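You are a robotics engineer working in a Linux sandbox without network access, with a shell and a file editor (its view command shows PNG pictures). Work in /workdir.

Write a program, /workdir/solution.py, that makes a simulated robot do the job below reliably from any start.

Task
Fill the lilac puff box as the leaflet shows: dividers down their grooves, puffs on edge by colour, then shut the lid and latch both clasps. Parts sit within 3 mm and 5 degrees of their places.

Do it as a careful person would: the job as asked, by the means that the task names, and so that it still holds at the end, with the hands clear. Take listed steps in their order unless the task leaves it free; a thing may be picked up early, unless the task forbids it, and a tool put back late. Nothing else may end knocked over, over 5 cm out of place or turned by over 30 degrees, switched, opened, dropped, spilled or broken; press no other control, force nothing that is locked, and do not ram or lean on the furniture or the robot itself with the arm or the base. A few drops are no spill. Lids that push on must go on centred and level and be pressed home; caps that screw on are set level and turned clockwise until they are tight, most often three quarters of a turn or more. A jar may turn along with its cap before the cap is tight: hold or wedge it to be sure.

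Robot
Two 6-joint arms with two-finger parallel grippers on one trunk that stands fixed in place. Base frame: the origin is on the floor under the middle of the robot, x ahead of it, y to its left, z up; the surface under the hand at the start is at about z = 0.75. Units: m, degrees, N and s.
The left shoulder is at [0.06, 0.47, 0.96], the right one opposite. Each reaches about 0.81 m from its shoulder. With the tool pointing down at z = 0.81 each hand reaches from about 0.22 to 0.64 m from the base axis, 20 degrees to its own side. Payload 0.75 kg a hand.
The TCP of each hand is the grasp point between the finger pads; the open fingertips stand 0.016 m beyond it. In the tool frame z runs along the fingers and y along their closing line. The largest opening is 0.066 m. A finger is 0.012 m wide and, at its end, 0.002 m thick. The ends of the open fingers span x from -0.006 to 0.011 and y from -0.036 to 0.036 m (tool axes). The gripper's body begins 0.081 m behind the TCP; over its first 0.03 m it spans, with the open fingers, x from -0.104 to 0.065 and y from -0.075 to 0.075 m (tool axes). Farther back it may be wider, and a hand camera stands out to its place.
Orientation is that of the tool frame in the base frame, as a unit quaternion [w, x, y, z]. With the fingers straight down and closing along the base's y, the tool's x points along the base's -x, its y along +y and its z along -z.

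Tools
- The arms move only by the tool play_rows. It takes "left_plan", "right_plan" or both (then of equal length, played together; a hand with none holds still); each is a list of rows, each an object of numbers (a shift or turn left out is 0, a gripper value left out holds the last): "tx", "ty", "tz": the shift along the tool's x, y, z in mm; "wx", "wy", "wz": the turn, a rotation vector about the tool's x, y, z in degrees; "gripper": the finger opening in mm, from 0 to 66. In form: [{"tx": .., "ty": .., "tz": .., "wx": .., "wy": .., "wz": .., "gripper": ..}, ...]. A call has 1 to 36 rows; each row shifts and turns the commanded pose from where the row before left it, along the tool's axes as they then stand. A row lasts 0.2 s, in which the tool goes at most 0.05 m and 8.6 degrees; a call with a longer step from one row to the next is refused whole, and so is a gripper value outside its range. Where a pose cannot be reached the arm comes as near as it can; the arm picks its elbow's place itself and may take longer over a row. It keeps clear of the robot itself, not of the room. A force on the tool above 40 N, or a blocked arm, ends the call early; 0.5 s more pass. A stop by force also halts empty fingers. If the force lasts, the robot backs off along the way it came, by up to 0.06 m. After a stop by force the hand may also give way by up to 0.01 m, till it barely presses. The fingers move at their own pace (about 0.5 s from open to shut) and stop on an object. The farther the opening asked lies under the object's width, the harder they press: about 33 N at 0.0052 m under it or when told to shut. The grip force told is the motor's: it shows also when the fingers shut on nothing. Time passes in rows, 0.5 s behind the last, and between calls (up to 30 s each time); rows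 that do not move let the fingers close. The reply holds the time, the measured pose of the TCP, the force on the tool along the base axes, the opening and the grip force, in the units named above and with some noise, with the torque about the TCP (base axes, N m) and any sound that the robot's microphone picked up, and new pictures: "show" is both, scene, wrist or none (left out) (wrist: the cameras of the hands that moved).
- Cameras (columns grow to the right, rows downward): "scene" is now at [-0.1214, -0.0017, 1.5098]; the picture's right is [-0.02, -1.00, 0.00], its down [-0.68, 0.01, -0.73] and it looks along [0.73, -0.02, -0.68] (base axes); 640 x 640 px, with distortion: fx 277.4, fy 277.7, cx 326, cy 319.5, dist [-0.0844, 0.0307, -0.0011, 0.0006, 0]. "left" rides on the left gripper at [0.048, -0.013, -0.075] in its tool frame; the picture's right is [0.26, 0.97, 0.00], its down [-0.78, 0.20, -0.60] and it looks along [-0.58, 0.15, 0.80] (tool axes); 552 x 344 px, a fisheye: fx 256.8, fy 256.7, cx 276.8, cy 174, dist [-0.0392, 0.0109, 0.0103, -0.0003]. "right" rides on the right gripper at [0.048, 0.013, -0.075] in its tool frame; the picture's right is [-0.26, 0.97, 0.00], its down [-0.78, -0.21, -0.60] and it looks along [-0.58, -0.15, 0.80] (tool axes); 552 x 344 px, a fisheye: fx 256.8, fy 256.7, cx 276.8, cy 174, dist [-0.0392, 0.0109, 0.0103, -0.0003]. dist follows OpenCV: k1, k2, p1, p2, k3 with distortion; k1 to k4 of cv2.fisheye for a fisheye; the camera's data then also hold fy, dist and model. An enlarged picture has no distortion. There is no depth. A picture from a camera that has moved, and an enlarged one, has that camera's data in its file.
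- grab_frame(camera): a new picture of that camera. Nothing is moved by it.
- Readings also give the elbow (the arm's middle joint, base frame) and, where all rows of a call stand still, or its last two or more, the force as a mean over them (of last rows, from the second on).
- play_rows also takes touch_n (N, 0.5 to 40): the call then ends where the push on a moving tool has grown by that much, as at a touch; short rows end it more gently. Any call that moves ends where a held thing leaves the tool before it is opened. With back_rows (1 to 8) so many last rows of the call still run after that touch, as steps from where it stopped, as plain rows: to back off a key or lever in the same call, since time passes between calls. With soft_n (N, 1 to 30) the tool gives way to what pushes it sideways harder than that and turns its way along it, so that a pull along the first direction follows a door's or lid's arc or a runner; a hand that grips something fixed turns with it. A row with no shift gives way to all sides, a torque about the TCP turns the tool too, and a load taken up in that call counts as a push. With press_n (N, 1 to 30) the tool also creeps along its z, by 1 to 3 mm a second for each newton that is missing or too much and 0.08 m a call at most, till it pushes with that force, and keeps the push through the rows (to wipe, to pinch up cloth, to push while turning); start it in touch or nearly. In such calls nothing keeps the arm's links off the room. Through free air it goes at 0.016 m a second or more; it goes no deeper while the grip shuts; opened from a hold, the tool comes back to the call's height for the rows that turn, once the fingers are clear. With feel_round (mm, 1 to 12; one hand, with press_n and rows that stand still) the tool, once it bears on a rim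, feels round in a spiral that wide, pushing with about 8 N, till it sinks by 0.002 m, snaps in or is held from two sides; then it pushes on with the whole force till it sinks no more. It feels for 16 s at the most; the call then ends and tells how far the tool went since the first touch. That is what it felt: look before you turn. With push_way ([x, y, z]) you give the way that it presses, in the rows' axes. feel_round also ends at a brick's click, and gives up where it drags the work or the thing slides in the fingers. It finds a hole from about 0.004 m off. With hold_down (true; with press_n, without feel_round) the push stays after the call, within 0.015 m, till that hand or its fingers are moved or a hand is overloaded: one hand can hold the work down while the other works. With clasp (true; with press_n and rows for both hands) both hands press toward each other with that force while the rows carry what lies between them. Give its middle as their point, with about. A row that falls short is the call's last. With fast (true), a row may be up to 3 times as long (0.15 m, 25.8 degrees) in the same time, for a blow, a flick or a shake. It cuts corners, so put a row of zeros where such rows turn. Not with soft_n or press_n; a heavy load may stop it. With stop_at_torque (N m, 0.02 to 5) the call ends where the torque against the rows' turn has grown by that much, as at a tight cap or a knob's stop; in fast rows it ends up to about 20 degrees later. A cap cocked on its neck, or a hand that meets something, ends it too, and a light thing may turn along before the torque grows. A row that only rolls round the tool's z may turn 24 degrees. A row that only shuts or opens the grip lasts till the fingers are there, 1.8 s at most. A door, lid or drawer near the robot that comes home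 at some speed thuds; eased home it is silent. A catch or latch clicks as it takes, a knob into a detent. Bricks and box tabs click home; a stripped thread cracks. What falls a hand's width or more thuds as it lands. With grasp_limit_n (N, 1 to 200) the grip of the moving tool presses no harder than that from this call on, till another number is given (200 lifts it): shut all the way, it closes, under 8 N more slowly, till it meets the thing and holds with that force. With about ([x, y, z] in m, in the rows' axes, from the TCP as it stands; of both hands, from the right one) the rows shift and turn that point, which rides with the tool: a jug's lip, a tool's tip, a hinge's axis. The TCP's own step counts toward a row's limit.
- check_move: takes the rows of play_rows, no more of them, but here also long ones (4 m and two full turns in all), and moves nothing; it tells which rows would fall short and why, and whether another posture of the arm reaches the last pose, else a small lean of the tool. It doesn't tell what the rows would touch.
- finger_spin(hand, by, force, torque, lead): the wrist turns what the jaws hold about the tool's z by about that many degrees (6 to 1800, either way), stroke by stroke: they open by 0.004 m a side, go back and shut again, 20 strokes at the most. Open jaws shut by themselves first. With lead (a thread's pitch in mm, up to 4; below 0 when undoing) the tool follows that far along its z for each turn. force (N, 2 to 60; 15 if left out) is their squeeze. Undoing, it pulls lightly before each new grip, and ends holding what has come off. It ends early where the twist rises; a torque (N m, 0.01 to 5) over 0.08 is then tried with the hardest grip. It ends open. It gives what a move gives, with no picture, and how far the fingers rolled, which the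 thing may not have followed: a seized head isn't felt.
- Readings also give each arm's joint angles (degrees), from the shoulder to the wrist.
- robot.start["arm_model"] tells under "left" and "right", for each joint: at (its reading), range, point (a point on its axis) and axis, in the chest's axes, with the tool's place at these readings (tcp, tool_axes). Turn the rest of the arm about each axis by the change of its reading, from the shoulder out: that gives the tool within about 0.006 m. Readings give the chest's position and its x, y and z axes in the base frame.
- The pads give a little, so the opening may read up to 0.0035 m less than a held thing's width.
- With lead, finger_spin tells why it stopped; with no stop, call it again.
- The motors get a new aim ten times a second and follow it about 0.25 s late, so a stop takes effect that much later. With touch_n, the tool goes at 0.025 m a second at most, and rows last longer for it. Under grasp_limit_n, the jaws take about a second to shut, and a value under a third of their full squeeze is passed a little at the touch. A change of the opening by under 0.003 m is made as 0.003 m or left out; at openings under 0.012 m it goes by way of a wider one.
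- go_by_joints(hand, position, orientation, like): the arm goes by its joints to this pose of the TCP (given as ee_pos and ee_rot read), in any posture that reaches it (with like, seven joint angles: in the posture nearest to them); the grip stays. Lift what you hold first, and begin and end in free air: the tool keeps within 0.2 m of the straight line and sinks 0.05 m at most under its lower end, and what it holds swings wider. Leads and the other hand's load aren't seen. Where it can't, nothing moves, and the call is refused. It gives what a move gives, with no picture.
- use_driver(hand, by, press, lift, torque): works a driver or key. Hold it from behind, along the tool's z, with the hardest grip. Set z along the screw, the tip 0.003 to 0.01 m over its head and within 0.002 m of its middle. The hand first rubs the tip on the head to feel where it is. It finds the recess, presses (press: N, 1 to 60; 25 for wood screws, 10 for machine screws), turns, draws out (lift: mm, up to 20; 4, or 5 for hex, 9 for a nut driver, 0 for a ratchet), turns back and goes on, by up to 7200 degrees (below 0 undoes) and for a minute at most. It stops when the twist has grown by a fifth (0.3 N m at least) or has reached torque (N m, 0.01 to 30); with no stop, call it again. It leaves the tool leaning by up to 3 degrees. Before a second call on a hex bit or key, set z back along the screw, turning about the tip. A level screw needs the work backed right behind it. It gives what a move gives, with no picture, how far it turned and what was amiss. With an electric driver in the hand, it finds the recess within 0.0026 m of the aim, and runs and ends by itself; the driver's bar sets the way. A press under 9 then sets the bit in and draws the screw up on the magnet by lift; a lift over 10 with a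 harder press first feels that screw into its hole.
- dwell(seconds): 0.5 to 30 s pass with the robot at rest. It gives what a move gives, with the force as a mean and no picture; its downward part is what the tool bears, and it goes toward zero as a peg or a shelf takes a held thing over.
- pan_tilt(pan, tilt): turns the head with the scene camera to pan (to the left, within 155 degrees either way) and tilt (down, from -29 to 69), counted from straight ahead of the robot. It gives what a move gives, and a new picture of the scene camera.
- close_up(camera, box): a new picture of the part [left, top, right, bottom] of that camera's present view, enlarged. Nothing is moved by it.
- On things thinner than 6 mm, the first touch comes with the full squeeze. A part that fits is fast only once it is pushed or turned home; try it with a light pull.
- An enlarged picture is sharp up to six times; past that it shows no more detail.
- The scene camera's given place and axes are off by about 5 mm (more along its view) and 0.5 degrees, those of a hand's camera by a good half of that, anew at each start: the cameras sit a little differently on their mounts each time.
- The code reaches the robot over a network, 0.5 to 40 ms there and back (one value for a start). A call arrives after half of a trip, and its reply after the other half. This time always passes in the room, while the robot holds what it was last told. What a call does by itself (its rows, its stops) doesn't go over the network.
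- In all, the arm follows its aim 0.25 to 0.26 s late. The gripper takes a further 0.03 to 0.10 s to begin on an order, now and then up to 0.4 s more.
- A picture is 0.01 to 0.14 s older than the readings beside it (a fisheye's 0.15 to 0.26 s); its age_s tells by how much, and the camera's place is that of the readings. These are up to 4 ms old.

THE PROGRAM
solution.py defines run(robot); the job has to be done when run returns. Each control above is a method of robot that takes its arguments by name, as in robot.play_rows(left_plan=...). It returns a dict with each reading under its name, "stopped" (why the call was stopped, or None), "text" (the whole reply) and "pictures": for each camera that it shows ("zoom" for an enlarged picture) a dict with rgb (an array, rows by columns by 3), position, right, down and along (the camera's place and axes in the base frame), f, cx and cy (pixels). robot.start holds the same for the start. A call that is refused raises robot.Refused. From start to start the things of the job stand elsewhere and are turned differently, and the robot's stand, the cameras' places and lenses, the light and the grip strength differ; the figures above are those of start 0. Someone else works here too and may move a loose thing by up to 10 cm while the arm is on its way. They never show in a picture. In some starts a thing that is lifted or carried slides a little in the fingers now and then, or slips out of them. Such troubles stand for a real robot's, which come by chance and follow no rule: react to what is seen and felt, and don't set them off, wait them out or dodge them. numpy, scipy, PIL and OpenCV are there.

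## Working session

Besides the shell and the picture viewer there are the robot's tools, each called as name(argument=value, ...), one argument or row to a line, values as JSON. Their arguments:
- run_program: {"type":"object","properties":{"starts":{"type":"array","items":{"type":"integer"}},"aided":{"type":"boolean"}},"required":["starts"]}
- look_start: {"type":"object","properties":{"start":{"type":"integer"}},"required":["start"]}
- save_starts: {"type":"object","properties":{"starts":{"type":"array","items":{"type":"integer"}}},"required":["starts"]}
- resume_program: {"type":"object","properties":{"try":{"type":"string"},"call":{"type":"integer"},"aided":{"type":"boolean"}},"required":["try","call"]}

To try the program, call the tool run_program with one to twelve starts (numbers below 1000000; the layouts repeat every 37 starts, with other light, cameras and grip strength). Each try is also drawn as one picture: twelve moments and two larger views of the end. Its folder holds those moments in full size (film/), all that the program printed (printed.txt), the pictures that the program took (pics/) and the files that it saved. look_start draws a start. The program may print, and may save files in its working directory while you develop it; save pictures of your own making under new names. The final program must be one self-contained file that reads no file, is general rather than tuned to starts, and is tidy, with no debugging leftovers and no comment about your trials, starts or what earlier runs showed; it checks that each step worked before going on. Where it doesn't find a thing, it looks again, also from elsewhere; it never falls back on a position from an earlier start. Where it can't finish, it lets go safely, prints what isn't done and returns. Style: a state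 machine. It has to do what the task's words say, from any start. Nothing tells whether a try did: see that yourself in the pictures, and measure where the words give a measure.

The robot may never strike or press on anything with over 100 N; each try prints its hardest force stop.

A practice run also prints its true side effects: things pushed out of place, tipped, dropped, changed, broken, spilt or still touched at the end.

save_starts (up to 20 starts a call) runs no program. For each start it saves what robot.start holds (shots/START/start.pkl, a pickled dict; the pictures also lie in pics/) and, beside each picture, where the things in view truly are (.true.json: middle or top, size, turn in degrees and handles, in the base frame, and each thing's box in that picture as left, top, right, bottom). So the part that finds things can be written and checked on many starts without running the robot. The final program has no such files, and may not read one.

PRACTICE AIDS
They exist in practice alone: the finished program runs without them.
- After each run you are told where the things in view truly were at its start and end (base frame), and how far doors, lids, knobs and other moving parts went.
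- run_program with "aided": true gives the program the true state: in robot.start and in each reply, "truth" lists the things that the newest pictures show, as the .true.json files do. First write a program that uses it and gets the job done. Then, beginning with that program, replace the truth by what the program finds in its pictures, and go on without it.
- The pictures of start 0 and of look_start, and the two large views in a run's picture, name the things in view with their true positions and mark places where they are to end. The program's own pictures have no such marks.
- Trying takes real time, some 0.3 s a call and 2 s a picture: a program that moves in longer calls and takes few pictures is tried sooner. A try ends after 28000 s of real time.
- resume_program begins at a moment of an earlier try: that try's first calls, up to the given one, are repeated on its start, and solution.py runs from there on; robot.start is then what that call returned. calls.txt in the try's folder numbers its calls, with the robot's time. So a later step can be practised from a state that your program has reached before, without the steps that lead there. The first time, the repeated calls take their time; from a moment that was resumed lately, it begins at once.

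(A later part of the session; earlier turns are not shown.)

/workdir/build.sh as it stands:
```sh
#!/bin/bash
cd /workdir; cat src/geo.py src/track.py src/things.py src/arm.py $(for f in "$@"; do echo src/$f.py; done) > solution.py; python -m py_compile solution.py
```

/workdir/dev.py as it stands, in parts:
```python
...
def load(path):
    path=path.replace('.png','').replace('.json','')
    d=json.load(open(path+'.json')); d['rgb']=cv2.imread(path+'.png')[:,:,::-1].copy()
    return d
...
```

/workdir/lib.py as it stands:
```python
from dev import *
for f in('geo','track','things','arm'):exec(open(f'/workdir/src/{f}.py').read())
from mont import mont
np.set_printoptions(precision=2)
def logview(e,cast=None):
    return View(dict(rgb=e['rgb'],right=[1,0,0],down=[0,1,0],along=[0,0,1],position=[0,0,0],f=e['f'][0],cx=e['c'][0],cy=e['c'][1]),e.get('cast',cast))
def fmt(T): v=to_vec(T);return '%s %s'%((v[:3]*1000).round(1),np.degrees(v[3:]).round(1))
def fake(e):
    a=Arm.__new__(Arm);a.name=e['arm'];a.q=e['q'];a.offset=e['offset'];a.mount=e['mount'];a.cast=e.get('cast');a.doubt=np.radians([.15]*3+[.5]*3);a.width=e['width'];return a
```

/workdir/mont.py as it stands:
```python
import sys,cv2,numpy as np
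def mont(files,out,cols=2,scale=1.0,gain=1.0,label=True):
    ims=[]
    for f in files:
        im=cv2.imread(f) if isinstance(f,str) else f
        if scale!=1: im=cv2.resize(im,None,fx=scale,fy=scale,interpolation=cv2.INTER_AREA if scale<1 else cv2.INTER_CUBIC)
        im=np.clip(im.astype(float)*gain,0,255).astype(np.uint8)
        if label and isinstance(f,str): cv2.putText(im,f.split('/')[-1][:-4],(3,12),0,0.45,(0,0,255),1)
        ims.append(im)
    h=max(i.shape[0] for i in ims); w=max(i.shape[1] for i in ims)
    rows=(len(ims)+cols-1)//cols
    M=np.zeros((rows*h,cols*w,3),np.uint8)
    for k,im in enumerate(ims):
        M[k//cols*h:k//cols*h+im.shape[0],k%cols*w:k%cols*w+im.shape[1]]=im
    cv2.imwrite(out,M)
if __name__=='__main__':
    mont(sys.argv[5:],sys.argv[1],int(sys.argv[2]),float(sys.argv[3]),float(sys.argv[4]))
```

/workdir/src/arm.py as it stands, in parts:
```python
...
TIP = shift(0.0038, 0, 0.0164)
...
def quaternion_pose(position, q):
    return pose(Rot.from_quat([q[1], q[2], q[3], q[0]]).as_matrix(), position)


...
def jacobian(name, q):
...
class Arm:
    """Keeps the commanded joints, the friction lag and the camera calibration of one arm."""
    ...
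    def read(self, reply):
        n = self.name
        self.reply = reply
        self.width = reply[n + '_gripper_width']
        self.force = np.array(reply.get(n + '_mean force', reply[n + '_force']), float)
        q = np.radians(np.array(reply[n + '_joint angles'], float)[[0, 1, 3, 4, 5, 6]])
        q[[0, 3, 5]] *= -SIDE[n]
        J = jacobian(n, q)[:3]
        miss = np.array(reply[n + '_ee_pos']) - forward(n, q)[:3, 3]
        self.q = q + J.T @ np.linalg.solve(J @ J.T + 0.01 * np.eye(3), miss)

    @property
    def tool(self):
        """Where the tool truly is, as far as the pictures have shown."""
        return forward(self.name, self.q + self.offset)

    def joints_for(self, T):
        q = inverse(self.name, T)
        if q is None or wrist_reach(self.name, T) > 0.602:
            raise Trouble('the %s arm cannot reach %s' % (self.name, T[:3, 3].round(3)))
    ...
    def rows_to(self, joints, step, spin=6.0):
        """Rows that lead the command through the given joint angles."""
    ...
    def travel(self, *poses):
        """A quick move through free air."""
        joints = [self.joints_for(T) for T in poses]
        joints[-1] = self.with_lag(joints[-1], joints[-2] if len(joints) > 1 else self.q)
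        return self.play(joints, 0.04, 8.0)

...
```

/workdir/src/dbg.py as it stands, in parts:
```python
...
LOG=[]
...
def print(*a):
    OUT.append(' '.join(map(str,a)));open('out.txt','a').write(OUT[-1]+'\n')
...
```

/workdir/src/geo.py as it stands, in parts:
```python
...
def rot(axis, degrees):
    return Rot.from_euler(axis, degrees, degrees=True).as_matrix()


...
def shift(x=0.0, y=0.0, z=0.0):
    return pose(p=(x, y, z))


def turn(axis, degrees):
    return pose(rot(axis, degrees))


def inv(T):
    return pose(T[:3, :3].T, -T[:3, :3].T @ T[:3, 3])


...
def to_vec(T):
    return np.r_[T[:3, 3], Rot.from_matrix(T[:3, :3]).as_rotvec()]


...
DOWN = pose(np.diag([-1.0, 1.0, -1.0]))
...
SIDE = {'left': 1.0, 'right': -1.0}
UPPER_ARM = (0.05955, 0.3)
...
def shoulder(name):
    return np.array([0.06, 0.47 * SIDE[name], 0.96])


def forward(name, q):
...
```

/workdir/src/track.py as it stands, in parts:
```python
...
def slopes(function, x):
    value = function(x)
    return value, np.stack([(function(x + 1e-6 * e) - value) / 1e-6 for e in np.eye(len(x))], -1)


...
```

run_program(
  starts=[0],
)

```text
start 0: the program ran to its end; ended at 264 s after 201 calls; force stops 1, the hardest at 44 N; side effects: none; picture: runs/010_start0/film.png
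truly, at the start (base frame, m): lilac puff box middle [0.388, 0.049, 0.779], turned -95.0 degrees; divider middle [0.305, 0.407, 0.785], turned -95.0 degrees; divider middle [0.302, 0.369, 0.785], turned -95.0 degrees; divider middle [0.299, 0.331, 0.785], turned -95.0 degrees; divider middle [0.295, 0.293, 0.785], turned -95.0 degrees; divider middle [0.292, 0.255, 0.785], turned -95.0 degrees; brown cushion puff middle [0.38, -0.189, 0.785], turned 18.0 degrees; brown cushion puff middle [0.504, -0.313, 0.785], turned 18.0 degrees; purple cushion puff middle [0.336, -0.312, 0.785], turned 18.0 degrees; purple cushion puff middle [0.473, -0.214, 0.785], turned 18.0 degrees; pink cushion puff middle [0.428, -0.338, 0.785], turned 18.0 degrees; pink cushion puff middle [0.304, -0.213, 0.785], turned 18.0 degrees; yellow cushion puff middle [0.396, -0.238, 0.785], turned 18.0 degrees; yellow cushion puff middle [0.488, -0.264, 0.785], turned 18.0 degrees; green cushion puff middle [0.32, -0.263, 0.785], turned 18.0 degrees; green cushion puff middle [0.412, -0.288, 0.785], turned 18.0 degrees
truly, at the end (base frame, m): lilac puff box middle [0.392, 0.038, 0.779], turned -95.0 degrees; divider middle [0.402, 0.125, 0.781], turned -95.0 degrees; divider middle [0.399, 0.082, 0.781], turned -95.0 degrees; divider middle [0.395, 0.038, 0.781], turned -95.0 degrees; divider middle [0.39, -0.006, 0.781], turned -95.0 degrees; divider middle [0.387, -0.05, 0.781], turned -95.0 degrees; brown cushion puff middle [0.38, -0.189, 0.785], turned 18.0 degrees; brown cushion puff middle [0.504, -0.313, 0.785], turned 18.0 degrees; purple cushion puff middle [0.336, -0.312, 0.785], turned 18.0 degrees; purple cushion puff middle [0.473, -0.214, 0.785], turned 18.0 degrees; pink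 cushion puff middle [0.428, -0.338, 0.785], turned 18.0 degrees; pink cushion puff middle [0.304, -0.213, 0.785], turned 18.0 degrees; yellow cushion puff middle [0.396, -0.238, 0.785], turned 18.0 degrees; yellow cushion puff middle [0.488, -0.264, 0.785], turned 18.0 degrees; green cushion puff middle [0.32, -0.263, 0.785], turned 18.0 degrees; green cushion puff middle [0.412, -0.288, 0.785], turned 18.0 degrees
```

```bash
cd /workdir; cat runs/010_start0/out.txt | cut -c1-150
```

```text
True [ 0.9 -0.5  1.6] [0.  0.  0.1]
True [-1.7  0.6 -1.5] [-0.  -0.1 -0. ]
0 rack high ok s 1.00 n 182 b 1.64 moved [ 0. -0.  0.] [0. 0. 0.] tip [ 22.3   0.9 199.5] [-2.   0.8  2.8]
1 box high ok s 0.98 n 188 b 1.22 moved [-0. -0. -0.] [ 0. -0. -0.] tip [  5.   38.7 237.8] [ 0.  -9.7  0.3]
2 rack near ok s 0.69 n 74 b 0.44 moved [-0.  0.  0.] [ 0. -0.  0.] tip [  0.  -78.7  84.9] [ -0.  -19.9   0.6]
3 rack gripped ok s 0.75 n 40 b 0.24 moved [ 0. -0. -0.] [-0. -0.  0.] tip [ -1.7 -76.   43.1] [  1.  -19.8   0.1]
held [ 4.9 -0.1 24.6] [ 1.  19.8  0.1] 0.0012
4 box high ok s 0.79 n 113 b 0.74 moved [0. 0. 0.] [ 0. -0.  0.] tip [ -1.  -93.1 118.9] [  0.2 -20.1   0.4]
    held ok s 1.00 n 88 [ 5.   0.  27.2] [-0.3 20.   0.4] at [ 1.6 -5.  79.3] [ 0.4 -0.1  0.2]
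5 hover 0 ok s 0.79 n 76 b 0.69 moved [ 0.  0. -0.] [ 0.  0. -0.] tip [ -0.9 -88.8 104.1] [ -0.2 -20.6   0.6]
    held ok s 0.97 n 86 [ 5.   0.2 28.4] [-0.2 20.3  0.3] at [ 2.1 -0.6 63.5] [-0.1 -0.3  0.3]
6 hover 0 ok s 0.78 n 77 b 0.68 moved [0. 0. 0.] [-0. -0. -0.] tip [ -1.5 -89.8 106.5] [ -0.7 -20.9   0.2]
    held ok s 0.97 n 87 [ 5.1  0.3 28.9] [-0.1 20.4  0.3] at [ 1.8 -1.7 65.4] [-0.6 -0.5 -0.2]
[-0.31  1.54  2.72] 0.0012
7 in ok s 0.92 n 70 b 0.94 moved [-0. -0.  0.] [-0.  0.  0.] tip [ -2.6 -88.5  89.7] [  0.7 -20.8   0.5]
    held ok s 0.95 n 86 [ 5.1  0.3 29. ] [-0.1 20.5  0.3] at [ 0.7  0.  48.5] [ 0.8 -0.3  0.4]
None [ 0.49 -1.95  2.87] 0.0012
8 deep ok s 0.87 n 40 b 1.26 moved [-0.  0. -0.] [ 0.  0. -0.] tip [ -1.3 -88.8  64.7] [  0.4 -20.1   0.4]
    held ok s 0.85 n 75 [ 5.1  0.2 28.6] [ 0.  20.2  0.3] at [ 1.6 -0.5 23.8] [0.3 0.1 0.2]
None [ 1.25 -1.44  3.07] 0.0012
9 deep NO s 0.75 n 27 b 3.56 moved [-1.   0.9 -0.1] [ 0.1 -0.1 -0.4] tip [ -2.7 -88.1  45.9] [  0.3 -20.2   0.1]
    held ok s 0.64 n 56 [ 5.1  0.2 28.1] [ 0.  19.9  0.2] at [0.2 0.2 5.5] [ 0.3 -0.3 -0.1]
10 after ok s 0.86 n 98 b 0.77 moved [0. 0. 0.] [0. 0. 0.] tip [ -4.  -85.8 102.7] [ -0.2 -20.2   0.3]
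11 rack near ok s 0.76 n 80 b 0.36 moved [0. 0. 0.] [-0. -0.  0.] tip [ -5.7 -34.1  85.3] [ -1.2 -10.2  -0.4]
12 rack gripped ok s 0.81 n 48 b 0.20 moved [-0. -0. -0.] [ 0.  0. -0.] tip [  0.  -38.1  44. ] [ 0.5 -9.5  0.1]
held [ 5.3  0.1 25.2] [0.5 9.5 0.1] 0.0012
13 box high ok s 0.83 n 131 b 0.48 moved [ 0. -0.  0.] [-0. -0.  0.] tip [  0.2 -41.6 120.5] [ 1.2 -9.6  0.3]
    held ok s 1.00 n 88 [ 4.6  0.1 24.9] [-0.1  9.3  0.1] at [ 0.8  2.7 83. ] [ 1.3 -0.2  0.3]
14 hover 1.0 ok s 0.88 n 65 b 0.52 moved [-0. -0. -0.] [0. 0. 0.] tip [  1.  -42.5  95.1] [ -0.1 -10.2   0.1]
    held ok s 1.00 n 90 [ 4.6  0.2 25.2] [-0.1  9.4  0. ] at [ 1.7  1.7 57.3] [ 0.1 -0.8  0. ]
15 hover 1.0 ok s 0.81 n 65 b 0.44 moved [0. 0. 0.] [ 0. -0. -0.] tip [ -0.3 -44.2  98.9] [-0.3 -9.7  0. ]
    held ok s 1.00 n 89 [ 4.6  0.2 25. ] [-0.2  9.3 -0. ] at [ 0.3 -0.  61.3] [-0.1 -0.4  0. ]
[-2.57  3.07  1.85] 0.0012
16 in ok s 0.80 n 37 b 0.55 moved [-0.  0. -0.] [ 0.  0. -0.] tip [ -0.5 -43.8  83.2] [-0.  -9.1  0.1]
    held ok s 0.96 n 85 [ 4.7  0.2 25.2] [0.1 9.5 0.1] at [-0.   0.4 45.4] [-0.1  0.4 -0. ]
17 hover 0 ok s 0.84 n 81 b 0.37 moved [0. 0. 0.] [ 0. -0. -0.] tip [  2.3 -47.  102.2] [ -0.3 -10.   -0. ]
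    held ok s 1.00 n 89 [ 4.6  0.2 25.1] [-0.1  9.4  0. ] at [ 3.  -2.8 64.5] [-0.1 -0.7 -0.1]
18 hover 0 ok s 0.81 n 65 b 0.42 moved [0. 0. 0.] [-0.  0. -0.] tip [ -0.3 -44.6  99. ] [-0.3 -9.4 -0. ]
    held ok s 1.00 n 89 [ 4.6  0.2 24.9] [-0.2  9.3 -0. ] at [ 0.3 -0.4 61.4] [-0.1 -0.  -0. ]
[ 0.4  -0.15  2.66] 0.0012
19 in ok s 0.82 n 45 b 0.51 moved [-0.  0. -0.] [0. 0. 0.] tip [  0.3 -43.5  87.7] [ 0.  -9.3  0.1]
    held ok s 1.00 n 89 [ 4.6  0.2 25. ] [-0.1  9.4  0.1] at [ 0.9  0.7 50.1] [0.1 0.  0.1]
None [ 1.48 -1.43  2.7 ] 0.0012
20 deep ok s 0.87 n 39 b 0.79 moved [ 0.  0. -0.] [0. 0. 0.] tip [ -0.3 -43.7  61.7] [-0.1 -8.6  0.1]
    held ok s 0.72 n 63 [ 4.7  0.1 24.7] [-0.   9.4  0. ] at [ 0.   0.4 24.3] [-0.1  0.8  0.1]
None [ 1.49 -0.87  2.65] 0.0012
21 deep NO s 0.83 n 19 b 1.22 moved [-0.1 -0.1 -0.8] [0.  0.1 0.1] tip [  0.1 -44.2  41.3] [-0.2 -9.4  0. ]
    held ok s 0.61 n 54 [ 4.3  0.  23.9] [-0.1  8.4  0. ] at [ 0.8 -0.2  4.8] [-0. -1. -0.]
22 after ok s 0.85 n 97 b 0.47 moved [ 0.  0. -0.] [ 0.  0. -0.] tip [ -3.1 -42.2  99.8] [ 0.8 -8.5 -0. ]
23 rack near ok s 0.82 n 95 b 0.28 moved [ 0. -0.  0.] [-0. -0. -0.] tip [-3.5 -1.  85.7] [ -0.7 -10.   -0.7]
24 rack gripped ok s 0.67 n 34 b 0.30 moved [-0.  0. -0.] [0. 0. 0.] tip [ 1.1 -0.3 44.7] [ -0.6 -10.6  -0.4]
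held [ 6.7  0.4 25.7] [-0.6 10.6 -0.4] 0.0012
25 box high ok s 0.91 n 145 b 0.38 moved [ 0. -0.  0.] [-0. -0.  0.] tip [  3.5   4.6 123.1] [  0.5 -11.   -0.5]
    held ok s 1.00 n 91 [ 5.9  0.2 25.7] [-0.1 10.3 -0. ] at [ 3.2  4.9 84.6] [ 0.7 -0.7 -0.4]
26 hover -1.0 ok s 0.87 n 77 b 0.51 moved [-0. -0. -0.] [ 0.  0. -0.] tip [  0.9   0.1 100.2] [ -0.1 -11.4  -0.4]
    held ok s 1.00 n 92 [ 5.9  0.2 25.6] [-0.2 10.3  0. ] at [ 0.7  0.3 61.8] [ 0.1 -1.1 -0.4]
27 hover -1.0 ok s 0.83 n 75 b 0.48 moved [-0.  0.  0.] [ 0.  0. -0.] tip [ -1.3   0.1 100.5] [ -0.3 -10.6   0. ]
    held ok s 1.00 n 92 [ 5.9  0.2 25.6] [-0.2 10.3  0. ] at [-1.7  0.3 62.1] [-0.1 -0.3 -0. ]
[-4.8   5.92  5.75] 0.0012
28 in ok s 0.85 n 63 b 0.47 moved [ 0. -0. -0.] [-0. -0. -0.] tip [-1.2  1.9 91.1] [  0.  -10.3   0.6]
    held ok s 0.98 n 90 [ 5.9  0.2 25.5] [-0.4 10.3  0.1] at [-1.7  2.2 52.7] [0.4 0.  0.5]
29 hover 0 ok s 0.87 n 79 b 0.48 moved [-0. -0.  0.] [-0. -0. -0.] tip [  2.6   0.2 100.8] [ -0.6 -10.6   0.9]
    held ok s 1.00 n 92 [ 5.9  0.2 25.5] [-0.2 10.2  0. ] at [ 2.2  0.3 62.5] [-0.5 -0.4  0.9]
30 hover 0 ok s 0.88 n 74 b 0.49 moved [-0. -0.  0.] [-0.  0. -0.] tip [ 0.7  0.3 99.4] [ -0.1 -10.4  -0.1]
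    held ok s 1.00 n 92 [ 5.9  0.2 25.4] [-0.2 10.3  0. ] at [ 0.3  0.5 61.1] [ 0.1 -0.1 -0.1]
[ 0.19 -1.01  4.01] 0.0012
31 in ok s 0.83 n 69 b 0.43 moved [ 0.  0. -0.] [0. 0. 0.] tip [ 1.9 -2.  92. ] [ -0.6 -10.7   0.3]
    held ok s 0.99 n 91 [ 5.9  0.2 25.3] [-0.2 10.2  0. ] at [ 1.5 -1.9 53.8] [-0.4 -0.5  0.2]
None [ 0.15 -0.13  2.86] 0.0012
32 deep ok s 0.76 n 37 b 0.61 moved [ 0. -0. -0.] [-0. -0.  0.] tip [ 0.8  0.2 64.2] [-0.  -9.7 -0. ]
    held ok s 0.73 n 66 [ 6.   0.1 25. ] [-0.1 10.3  0. ] at [ 0.1  0.3 26.4] [ 0.   0.7 -0. ]
None [-0.08  0.46  2.54] 0.0012
33 deep NO s 0.83 n 24 b 3.07 moved [-0.1 -0.1  0. ] [-0.1  0.   0.3] tip [ 0.7 -0.2 40.7] [ -0.1 -10.3   0.1]
    held ok s 0.50 n 44 [ 5.3  0.  24.1] [-0.3  9.2 -0. ] at [ 0.6 -0.2  3.9] [ 0.2 -1.1  0.1]
34 after ok s 0.81 n 85 b 0.42 moved [ 0.  0. -0.] [ 0. -0.  0.] tip [ -1.3   1.6 101.3] [ 0.1 -9.8 -0.2]
35 rack near ok s 0.99 n 95 b 0.53 moved [ 0. -0. -0.] [ 0. -0. -0.] tip [-0.3 34.5 86.9] [-0.9 -0.3  0.4]
36 rack gripped ok s 0.73 n 41 b 0.48 moved [ 0. -0.  0.] [-0. -0.  0.] tip [ 0.8 37.7 45. ] [-1.  -0.6  0.1]
held [ 4.7  0.5 26.4] [-1.   0.6  0.1] 0.0012
37 box high ok s 0.93 n 111 b 0.68 moved [ 0.  0. -0.] [0. 0. 0.] tip [  2.2  52.  123.4] [ 0.9 -1.4  0.4]
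    held ok s 0.90 n 56 [ 4.7  0.1 25.2] [-0.2 -0.1 -0.1] at [ 1.5  8.2 85.6] [ 1.1 -1.6  0.5]
38 hover 1.8 ok s 0.89 n 59 b 0.50 moved [0. 0. 0.] [-0.  0. -0.] tip [ 1.8 44.2 98.7] [-0.2  0.2 -0.1]
    held ok s 0.92 n 59 [ 4.9  0.1 25.2] [-0.2  0.9 -0.2] at [ 0.6  0.2 60.8] [0.  1.2 0.1]
39 hover 1.8 ok s 0.90 n 60 b 0.49 moved [-0.  0.  0.] [-0.  0. -0.] tip [ 2.8 43.6 98.5] [ 0.1 -0.9 -0.2]
    held ok s 0.95 n 61 [ 4.8  0.1 25. ] [-0.2  0.2 -0.1] at [ 1.9 -0.3 60.9] [ 0.3 -0.8 -0.1]
[-0.18 -0.65  3.68] 0.0012
40 in ok s 0.88 n 44 b 0.46 moved [-0. -0. -0.] [0. 0. 0.] tip [ 1.7 43.  88.2] [-0.3 -0.1 -0.3]
    held ok s 0.97 n 62 [ 4.8  0.1 25. ] [-0.4  0.5 -0.3] at [ 0.7 -0.9 50.6] [0.1 0.4 0. ]
41 hover -1.8 ok s 0.86 n 49 b 0.51 moved [ 0. -0.  0.] [-0. -0. -0.] tip [-2.8 45.5 95.3] [-0.2 -0.1 -0.2]
    held ok s 0.98 n 63 [ 4.6  0.1 25. ] [-0.2  0.2 -0.1] at [-3.6  1.6 57.7] [ 0.1  0.1 -0.1]
42 hover -1.8 ok s 0.90 n 61 b 0.53 moved [ 0. -0.  0.] [-0. -0. -0.] tip [  0.4  43.6 100.8] [-0.4 -0.7 -0.1]
    held ok s 1.00 n 64 [ 4.7  0.1 24.9] [-0.2  0.3 -0.2] at [-0.4 -0.4 63.3] [-0.2 -0.4  0.1]
[-0.57  1.73  2.89] 0.0012
43 in ok s 0.88 n 45 b 0.45 moved [-0. -0. -0.] [-0.  0.  0.] tip [ 0.4 43.3 87.7] [-0.4 -0.3 -0.3]
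    held ok s 1.00 n 64 [ 4.7  0.1 24.9] [-0.3  0.2 -0.3] at [-0.5 -0.6 50.2] [-0.1 -0.1 -0. ]
44 hover 0 ok s 0.89 n 59 b 0.51 moved [-0.  0. -0.] [0. 0. 0.] tip [ 0.7 44.2 98.7] [-0.2 -0.2 -0.6]
    held ok s 1.00 n 64 [ 4.7  0.1 25. ] [-0.2  0.3 -0.2] at [-0.2  0.3 61.2] [ 0.   0.1 -0.5]
45 hover 0 ok s 0.89 n 59 b 0.51 moved [-0.  0. -0.] [ 0. -0.  0.] tip [ 1.  43.9 98.9] [-0.2 -0.2  0. ]
    held ok s 0.97 n 62 [ 4.7  0.1 25. ] [-0.2  0.4 -0.2] at [ 0.  -0.1 61.3] [-0.   0.2  0.2]
[ 0.34 -0.2   3.24] 0.0012
46 in ok s 0.88 n 44 b 0.46 moved [ 0.  0. -0.] [ 0.  0. -0.] tip [ 1.3 42.5 89.1] [-0.1 -0.8 -0.3]
    held ok s 0.95 n 61 [ 4.9  0.1 25.1] [-0.3  0.7 -0.2] at [ 0.3 -1.4 51.4] [ 0.2 -0.  -0.1]
None [ 0.2  -0.95  3.01] 0.0012
47 deep ok s 0.93 n 53 b 0.58 moved [ 0. -0. -0.] [-0. -0.  0.] tip [ 0.6 43.5 64.1] [-0.5 -0.8 -0.2]
    held ok s 0.97 n 61 [ 5.1  0.  24.9] [-0.4  2.  -0.4] at [-0.6 -0.5 26.6] [-0.1  1.2  0.1]
None [ 1.91 -1.02  5.83] 0.0012
48 deep ok s 1.00 n 31 b 1.51 moved [-0. -0.  0.] [-0.  0.  0.] tip [ 0.8 43.4 43.4] [-0.2 -1.8 -0.2]
    held ok s 0.94 n 58 [ 5.7 -0.  24.7] [-0.3  2.5 -0.5] at [-0.8 -0.7  6.1] [0.1 0.7 0.3]
49 after ok s 0.90 n 86 b 0.60 moved [-0. -0. -0.] [-0. -0. -0.] tip [ -1.8  43.  100.7] [-0.3 -1.6 -0.2]
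50 rack near ok s 0.99 n 74 b 0.90 moved [-0.  0. -0.] [0. 0. 0.] tip [-1.9 68.1 85.3] [-1.2 -0.4  0.8]
51 rack gripped ok s 1.00 n 43 b 0.56 moved [-0. -0.  0.] [-0.  0. -0.] tip [-0.1 75.6 44.9] [-0.3 -0.  -0.1]
held [ 3.7  0.5 26.3] [-0.3  0.  -0.1] 0.0012
52 box high ok s 0.93 n 88 b 0.85 moved [-0. -0.  0.] [-0. -0. -0.] tip [  0.3  92.9 123. ] [ 1.1 -0.6 -0.4]
    held ok s 1.00 n 63 [ 4.   0.2 25.7] [-0.1  1.5 -0.3] at [ 0.2  5.3 84.7] [ 1.3  0.8 -0. ]
53 hover 0 ok s 0.88 n 49 b 0.96 moved [ 0.  0. -0.] [ 0.  0. -0.] tip [ 0.6 84.8 98.4] [-0.8 -2.  -0.3]
    held ok s 0.98 n 61 [ 3.4  0.1 24.7] [-0.2 -0.8 -0.1] at [ 1.3 -3.2 61.2] [-0.7 -2.7 -0.2]
54 hover 0 ok s 0.87 n 41 b 0.93 moved [-0. -0. -0.] [ 0. -0.  0.] tip [-1.3 88.  96.4] [0.2 1.3 0.4]
    held ok s 1.00 n 63 [ 3.4  0.1 24.6] [-0.2 -0.4 -0.1] at [-1.1  0.1 59.3] [0.4 0.9 0.5]
[ 2.14 -1.88 11.58] 0.0014
55 in ok s 0.87 n 39 b 0.90 moved [ 0.  0. -0.] [ 0. -0. -0.] tip [ 0.9 91.8 90.2] [ 0.7  0.2 -0.6]
    held ok s 0.97 n 61 [ 3.6  0.3 24.6] [-1.1 -0.2 -0.3] at [ 1.1  4.2 53. ] [ 1.8 -0.  -0.3]
None [-6.8   3.46 37.37] 0.0041
56 deep ok s 0.90 n 60 b 1.07 moved [ 0. -0.  0.] [-0. -0.  0.] tip [ 1.1 83.6 89.4] [-3.  -1.1 -0.3]
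    held ok s 0.64 n 53 [ 5.1  0.7 22.5] [-2.4  2.2  0.7] at [-0.1 -4.  54.3] [-0.6  1.  -1. ]
stopped in row 11 (left hand): the force on the tool passed its limit at 44 N (the readings are from after the stop); the commanded pose is now the me
57 deep ok s 0.52 n 34 b 1.28 moved [ 0.  0. -0.] [0. 0. 0.] tip [-0.6 85.4 86.2] [-3.8 -3.6 -0.3]
    held ok s 0.71 n 44 [ 4.9  0.9 21.9] [-2.1  2.2 -0. ] at [-1.3 -2.  51.6] [-1.7 -1.4 -0.3]
58 after ok s 0.98 n 106 b 0.95 moved [ 0. -0.  0.] [-0. -0. -0.] tip [  2.   92.  149.5] [-2.5 -3.4 -0.4]
59 tray high ok s 0.89 n 244 b 1.12 moved [ 0. -0.  0.] [-0.  0.  0.] tip [  7.7   4.4 251.3] [-0.7  0.4 -0.3]
60 box high ok s 0.98 n 166 b 1.19 moved [0. 0. 0.] [ 0. -0.  0.] tip [ -4.9 -79.7 234.9] [ -0.7 -10.2  -0.2]
```

```bash
cd /workdir
cat > t6.py <<'E'
from lib import *
L=pickle.load(open(sys.argv[1]+'/log.pkl','rb'));np.set_printoptions(precision=1)
for k in range(1,len(L)):
    a,b=L[k-1],L[k]
    if a['arm']!=b['arm'] or np.abs(a['pose']-b['pose']).max()>0.03: continue
    P=inv(a['pose'])@forward(a['arm'],b['q']+a['offset'])@TIP@DOWN;M=inv(b['T'])@inv(b['mount'])@TIP@DOWN
    print(k,'%-12s'%b['tag'],'pred err',(M[:3,3]-P[:3,3])*1000,np.degrees(to_vec(inv(P)@M)[3:]),'dq',np.degrees(b['q']-a['q']))
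E
python t6.py runs/010_start0 | sed -n '3,50p'
```

```text
6 hover 0      pred err [ 0.  -0.4 -0.6] [-0.1 -0.3 -0.1] dq [-0.  -0.5  0.4 -0.2 -0.3  0.3]
7 in           pred err [ 0.5 -0.7 -1.7] [ 0.7 -0.4  0.1] dq [-0.   1.1  0.8  0.1 -0.8 -0.5]
8 deep         pred err [ 1.9 -0.9 -0.2] [0.4 0.3 0.1] dq [ 0.2  1.   2.9 -0.2 -4.3 -0.7]
9 deep         pred err [ 1.7 -0.8  0.2] [0.1 0.1 0.4] dq [-0.1  1.   1.8  0.5 -2.8 -0.8]
10 after        pred err [-0.6  0.1  1.3] [-0.7  0.1  0.2] dq [-0.  -4.3 -2.7 -0.9  6.8  2.3]
12 rack gripped pred err [ 0.2  0.  -0.2] [0.3 0.3 0. ] dq [-0.7  9.  -0.2  4.  -7.2 -5.2]
14 hover 1.0    pred err [ 0.3  0.1 -0.4] [-0.1 -0.7 -0.1] dq [ 0.3  0.8  3.4 -0.6 -5.1 -0.1]
15 hover 1.0    pred err [-0.7 -0.2 -0.3] [-0.1 -0.4 -0. ] dq [ 0.2  0.3 -1.6 -0.9  1.6  0.6]
16 in           pred err [ 0.5 -0.3  0.1] [ 0. -0.  0.] dq [ 0.1  1.2  0.7 -0.3 -1.4  0. ]
17 hover 0      pred err [-0.4 -0.  -0.8] [ 0.  0. -0.] dq [-0.2 -0.8 -2.3  0.5  2.2  0.1]
18 hover 0      pred err [ 0.  -0.3  0.1] [-0.1 -0.1  0. ] dq [ 0.2 -0.3  1.1 -0.6 -0.3  0.3]
19 in           pred err [0.2 0.2 0.5] [ 0.   0.1 -0. ] dq [ 0.   0.8  0.8  0.3 -1.3 -0.5]
20 deep         pred err [-0.2  0.4  0. ] [-0.3  0.8 -0.1] dq [-0.1  1.9  1.6  0.3 -3.4 -0.7]
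21 deep         pred err [-0.1  0.1  0.8] [-0.  -0.1 -0.1] dq [-0.2  1.4  1.6  0.9 -3.4 -0.9]
22 after        pred err [-0.5  0.1  1. ] [ 0.4  0.3 -0.1] dq [-0.1 -4.1 -3.6 -0.5  8.5  1.1]
24 rack gripped pred err [-0.3  0.8  0.3] [-0.3 -0.1  0. ] dq [ -0.    8.4   1.6   4.1 -10.   -4.5]
26 hover -1.0   pred err [-0.2 -0.1 -0.6] [-0.2 -0.7 -0.1] dq [-0.3  1.7  1.4 -0.3 -3.2 -0.8]
27 hover -1.0   pred err [-0.2  0.2 -0.5] [ 0.1 -0.2  0.1] dq [ 0.2  0.  -0.3 -1.1  0.7  0.4]
28 in           pred err [-0.1 -0.   0.1] [ 0.  -0.1 -0. ] dq [ 0.2  0.8  0.4 -0.1 -0.7 -0.5]
29 hover 0      pred err [-0.2 -0.2 -0. ] [-0.  -0.1  0.1] dq [ 0.3 -0.4 -1.3 -0.3  1.   0.3]
30 hover 0      pred err [ 0.1  0.  -0.2] [ 0.  -0.1 -0.1] dq [-0.2  0.2 -0.2 -0.   0.6  0.8]
31 in           pred err [-0.  -0.1  0.2] [ 0.  -0.1  0.1] dq [-0.   0.6  0.5  0.  -1.6 -0.5]
32 deep         pred err [-0.1  0.6  0.6] [ 0.2  0.9 -0.1] dq [-0.   2.2  1.8  0.4 -3.5 -0.5]
33 deep         pred err [ 0.   0.1 -0. ] [ 0.  -0.  -0.3] dq [-0.2  1.9  1.5  0.9 -3.7 -1.2]
34 after        pred err [-1.1  0.4  0.6] [-0.2  0.3 -0.3] dq [-0.  -5.1 -3.1 -0.6  8.4  1.3]
36 rack gripped pred err [-0.6  0.8 -0.8] [-0.7 -0.1 -0. ] dq [ 0.1  7.2  2.1  0.8 -9.3 -0.2]
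38 hover 1.8    pred err [-0.2 -0.2 -0.2] [-0.1 -0.1 -0. ] dq [ 0.2  3.2 -0.7 -2.  -1.8  1.2]
39 hover 1.8    pred err [ 0.1 -0.1 -0.2] [ 0.1 -0.1  0. ] dq [-0.3 -0.3  0.5  0.9 -0.9 -0.5]
40 in           pred err [-0.4  0.1 -0.1] [0.  0.1 0.1] dq [ 0.2  1.   0.4 -0.8 -1.1  0.7]
41 hover -1.8   pred err [-0.3 -0.1  0.2] [-0.   0.   0.1] dq [-0.1 -1.4  1.1  0.1  0.4 -0.1]
42 hover -1.8   pred err [-0.  -0.  -0.3] [ 0.  -0.  -0.1] dq [ 0.  -0.2 -0.9  0.2  0.4 -0.3]
43 in           pred err [0.9 0.  0.2] [ 0.   0.1 -0.1] dq [-0.   1.1  0.8 -0.2 -1.6  0.2]
44 hover 0      pred err [ 0.6 -0.1 -0.1] [ 0.  -0.1 -0.1] dq [ 0.1 -0.8 -0.9  0.   1.9  0.2]
45 hover 0      pred err [ 0.  -0.   0.1] [ 0.  -0.  -0.1] dq [-0.   0.  -0.  -0.  -0.  -0.7]
46 in           pred err [ 0.2 -0.1 -0.2] [0.  0.  0.1] dq [-0.3  0.7  0.8  0.5 -1.7  0. ]
47 deep         pred err [-0.   0.4  0.6] [-0.1 -0.  -0. ] dq [ 0.1  1.7  2.1 -0.2 -4.1  0. ]
48 deep         pred err [-0.4  0.4  0. ] [0.1 0.1 0.1] dq [-0.4  1.6  1.4  1.  -3.6 -0.8]
49 after        pred err [-0.3 -0.3 -0.3] [ 0.2 -0.1 -0. ] dq [-0.  -5.1 -2.6 -0.5  7.8  0.3]
51 rack gripped pred err [-0.1  0.2  0.6] [-0.2  0.   0. ] dq [ 0.8  7.7  1.7  1.4 -8.9  0.8]
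53 hover 0      pred err [ 0.3  0.6 -1.1] [-0.2 -0.1  0.1] dq [-0.5  1.4  2.5 -0.6 -5.9 -0.3]
54 hover 0      pred err [ 0.  -0.1 -0.3] [ 0.1  0.2 -0.1] dq [ 0.7  1.5 -2.3 -1.4  3.7  0.5]
55 in           pred err [-0.2  0.2 -0.1] [ 0.   0.2 -0. ] dq [-0.  -0.   1.3  1.3 -1.9  0.4]
56 deep         pred err [-0.8  0.4  0.6] [-0.3 -0.2  0.1] dq [ 0.2 -0.8  1.8 -2.2 -4.   0.9]
57 deep         pred err [-3.1  5.6  1.5] [ 0.1 -0.2 -0.1] dq [-0.6 -0.5  1.9  0.9 -3.8 -1. ]
58 after        pred err [ 0.4  4.5 -0.8] [ 0.3  0.2 -0.1] dq [ 0.  -4.3 -6.   0.9 10.8 -0.4]
```

```bash
cd /workdir && python - <<'E'
s=open('src/arm.py').read()
a=s.index("        J = jacobian(n, q)[:3]");b=s.index("    @property")
s=s[:a]+'''        turned = quaternion_pose((0, 0, 0), reply[n + '_ee_rot'])

        def misfit(q):
            T = forward(n, q)
            elbow = shoulder(n) + rot('z', np.degrees(q[0])) @ rot('y', np.degrees(q[1])) @ [UPPER_ARM[0], 0, UPPER_ARM[1]]
            return np.r_[T[:3, 3] - reply[n + '_ee_pos'], elbow - reply[n + '_elbow'], 0.05 * to_vec(inv(turned) @ T)[3:]]

        r, J = slopes(misfit, q)
        self.q = q - np.linalg.solve(J.T @ J + 0.06 ** 2 * np.eye(6), J.T @ r)
        self.misfit = misfit(self.q)

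'''+s[b:]
open('src/arm.py','w').write(s)
E
cat > src/x2.py <<'E'

def main(robot):
    L=Arm(robot,'left');R=Arm(robot,'right')
    def both(dq,n=1,rest=2,tag=''):
        plans={}
        for a in (L,R):
            c0=a.command.copy();rows=[]
            for k in range(n):
                g=c0+np.radians(dq)*(k+1)/n;rows+=a.rows_to([g],0.05,8.5);a.command=g
            plans[a.name+'_plan']=rows+[{'tx':0.}]*rest
        m=max(map(len,plans.values()))
        for p in plans.values(): p+=[{'tx':0.}]*(m-len(p))
        r=robot.play_rows(**plans)
        for a in (L,R):
            a.read(r);LOG.append((a.name,tag,a.command.copy(),a.q.copy(),a.force,np.array(r[a.name+'_ft_torque']),a.misfit))
    R.travel(shift(0.35,-0.3,0.95)@DOWN);L.travel(shift(0.38,0.08,0.93)@turn('y',-10)@DOWN)
    o=np.ones(6)
    for step,cnt,n in ((0.12,22,1),(0.5,7,1),(1.5,3,1),(1.5,3,5)):
        for s in (1,-1,1,-1)[:2 if step<0.2 else 4]:
            for k in range(cnt): both(s*step*o*[1,1,-1,1,1,1],n,tag='%g/%d'%(step,n))
            both(0*o,1,8,tag='wait')
E
./build.sh dbg x2
```

```text
(no output)
```

run_program(
  starts=[0],
)

```text
start 0: the program ran to its end; ended at 154 s after 112 calls; force stops 0; side effects: none; picture: runs/011_start0/film.png
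truly, at the start (base frame, m): lilac puff box middle [0.388, 0.049, 0.779], turned -95.0 degrees; divider middle [0.305, 0.407, 0.785], turned -95.0 degrees; divider middle [0.302, 0.369, 0.785], turned -95.0 degrees; divider middle [0.299, 0.331, 0.785], turned -95.0 degrees; divider middle [0.295, 0.293, 0.785], turned -95.0 degrees; divider middle [0.292, 0.255, 0.785], turned -95.0 degrees; brown cushion puff middle [0.38, -0.189, 0.785], turned 18.0 degrees; brown cushion puff middle [0.504, -0.313, 0.785], turned 18.0 degrees; purple cushion puff middle [0.336, -0.312, 0.785], turned 18.0 degrees; purple cushion puff middle [0.473, -0.214, 0.785], turned 18.0 degrees; pink cushion puff middle [0.428, -0.338, 0.785], turned 18.0 degrees; pink cushion puff middle [0.304, -0.213, 0.785], turned 18.0 degrees; yellow cushion puff middle [0.396, -0.238, 0.785], turned 18.0 degrees; yellow cushion puff middle [0.488, -0.264, 0.785], turned 18.0 degrees; green cushion puff middle [0.32, -0.263, 0.785], turned 18.0 degrees; green cushion puff middle [0.412, -0.288, 0.785], turned 18.0 degrees
truly, at the end (base frame, m): lilac puff box middle [0.388, 0.049, 0.779], turned -95.0 degrees; divider middle [0.305, 0.407, 0.785], turned -95.0 degrees; divider middle [0.302, 0.369, 0.785], turned -95.0 degrees; divider middle [0.299, 0.331, 0.785], turned -95.0 degrees; divider middle [0.295, 0.293, 0.785], turned -95.0 degrees; divider middle [0.292, 0.255, 0.785], turned -95.0 degrees; brown cushion puff middle [0.38, -0.189, 0.785], turned 18.0 degrees; brown cushion puff middle [0.504, -0.313, 0.785], turned 18.0 degrees; purple cushion puff middle [0.336, -0.312, 0.785], turned 18.0 degrees; purple cushion puff middle [0.473, -0.214, 0.785], turned 18.0 degrees; pink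 cushion puff middle [0.428, -0.338, 0.785], turned 18.0 degrees; pink cushion puff middle [0.304, -0.213, 0.785], turned 18.0 degrees; yellow cushion puff middle [0.396, -0.238, 0.785], turned 18.0 degrees; yellow cushion puff middle [0.488, -0.264, 0.785], turned 18.0 degrees; green cushion puff middle [0.32, -0.263, 0.785], turned 18.0 degrees; green cushion puff middle [0.412, -0.288, 0.785], turned 18.0 degrees
```

```bash
cd /workdir && cat > t7.py <<'E'
from lib import *
import matplotlib;matplotlib.use('Agg');import matplotlib.pyplot as plt
G=pickle.load(open('runs/011_start0/log.pkl','rb'))
print(np.std([g[6] for g in G],0)*1000,np.mean([g[6] for g in G if g[0]=='left'],0)*1000)
f,ax=plt.subplots(6,1,figsize=(13,9),sharex=True)
for n in SIDE:
    D=[g for g in G if g[0]==n];c=np.degrees([g[2] for g in D]);q=np.degrees([g[3] for g in D])
    for j in range(6): ax[j].plot(c[:,j]-q[:,j],'.-',lw=.6);ax[j].grid(True)
for j in range(6): ax[j].plot((c[:,j]-c[:,j].mean())/10,'k',lw=.4)
plt.tight_layout();plt.savefig('v/a.png',dpi=95)
E
python t7.py
```

```text
Traceback (most recent call last):
  File "/workdir/t7.py", line 2, in <module>
    import matplotlib;matplotlib.use('Agg');import matplotlib.pyplot as plt
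    ^^^^^^^^^^^^^^^^^
ModuleNotFoundError: No module named 'matplotlib'
```

View /workdir/v/a.png

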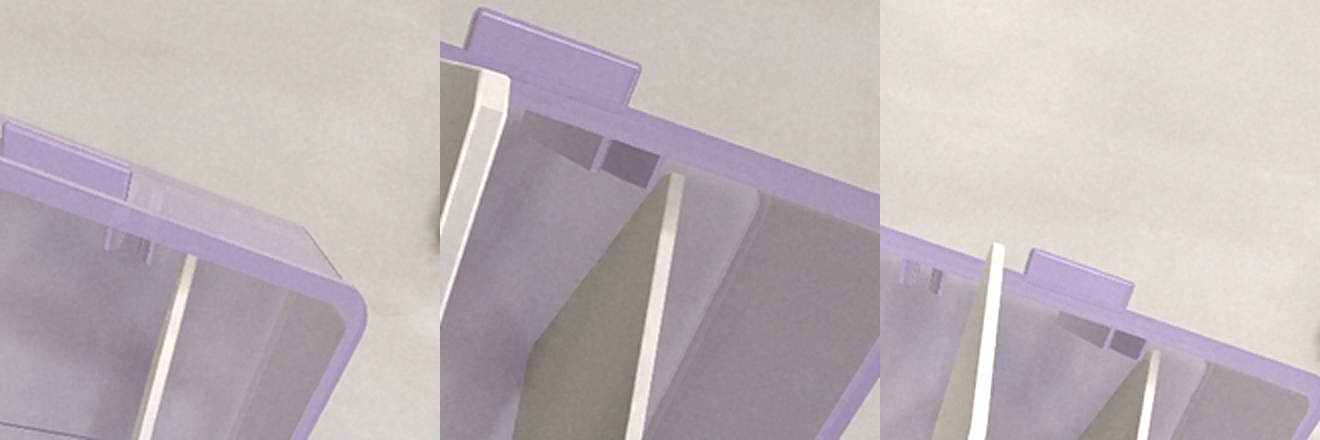

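```bash
cd /workdir && cat >> dev.py <<'E'
def plot(panels,out='/workdir/v/a.png',W=1300,H=140,lim=None):
    ims=[]
    for i,series in enumerate(panels):
        im=np.full((H,W,3),255,np.uint8);al=np.concatenate([np.asarray(s,float) for s in series]);lo,hi=lim or (np.nanmin(al),np.nanmax(al));hi+=1e-9
        Y=lambda y:int(H-8-(y-lo)/(hi-lo)*(H-16));st=10**np.floor(np.log10((hi-lo)/1.5));st*=1 if (hi-lo)/st<7 else 2
        for y in np.arange(np.ceil(lo/st)*st,hi,st): cv2.line(im,(35,Y(y)),(W,Y(y)),(215,215,215));cv2.putText(im,'%.3g'%round(y,6),(0,Y(y)+4),0,.35,(0,0,0))
        for s,c in zip(series,((255,0,0),(0,0,255),(0,150,0),(0,0,0))):
            p=np.array([[40+k*(W-50)/max(len(s)-1,1),Y(y)] for k,y in enumerate(s)]).astype(int);cv2.polylines(im,[p],False,c,1,cv2.LINE_AA)
            for x in p: cv2.circle(im,tuple(map(int,x)),2,c,-1)
        im[-1]=0;ims.append(im)
    cv2.imwrite(out,np.vstack(ims))
E
cat > t7.py <<'E'
from lib import *
G=pickle.load(open('runs/011_start0/log.pkl','rb'))
print(np.std([g[6] for g in G],0)*1000,np.mean([g[6] for g in G if g[0]=='left'],0)*1000)
P=[[] for j in range(6)]
for n in SIDE:
    D=[g for g in G if g[0]==n];c=np.degrees([g[2] for g in D]);q=np.degrees([g[3] for g in D])
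    for j in range(6): P[j].append(c[:,j]-q[:,j])
for j in range(6): P[j].append((c[:,j]-c[:,j].mean())/10)
plot(P)
E
python t7.py
```

```text
[0.05 0.04 0.04 0.16 0.22 0.27 0.07 0.07 0.05] [ 0.   -0.   -0.   -0.01  0.02 -0.01  0.    0.03  0.03]
```

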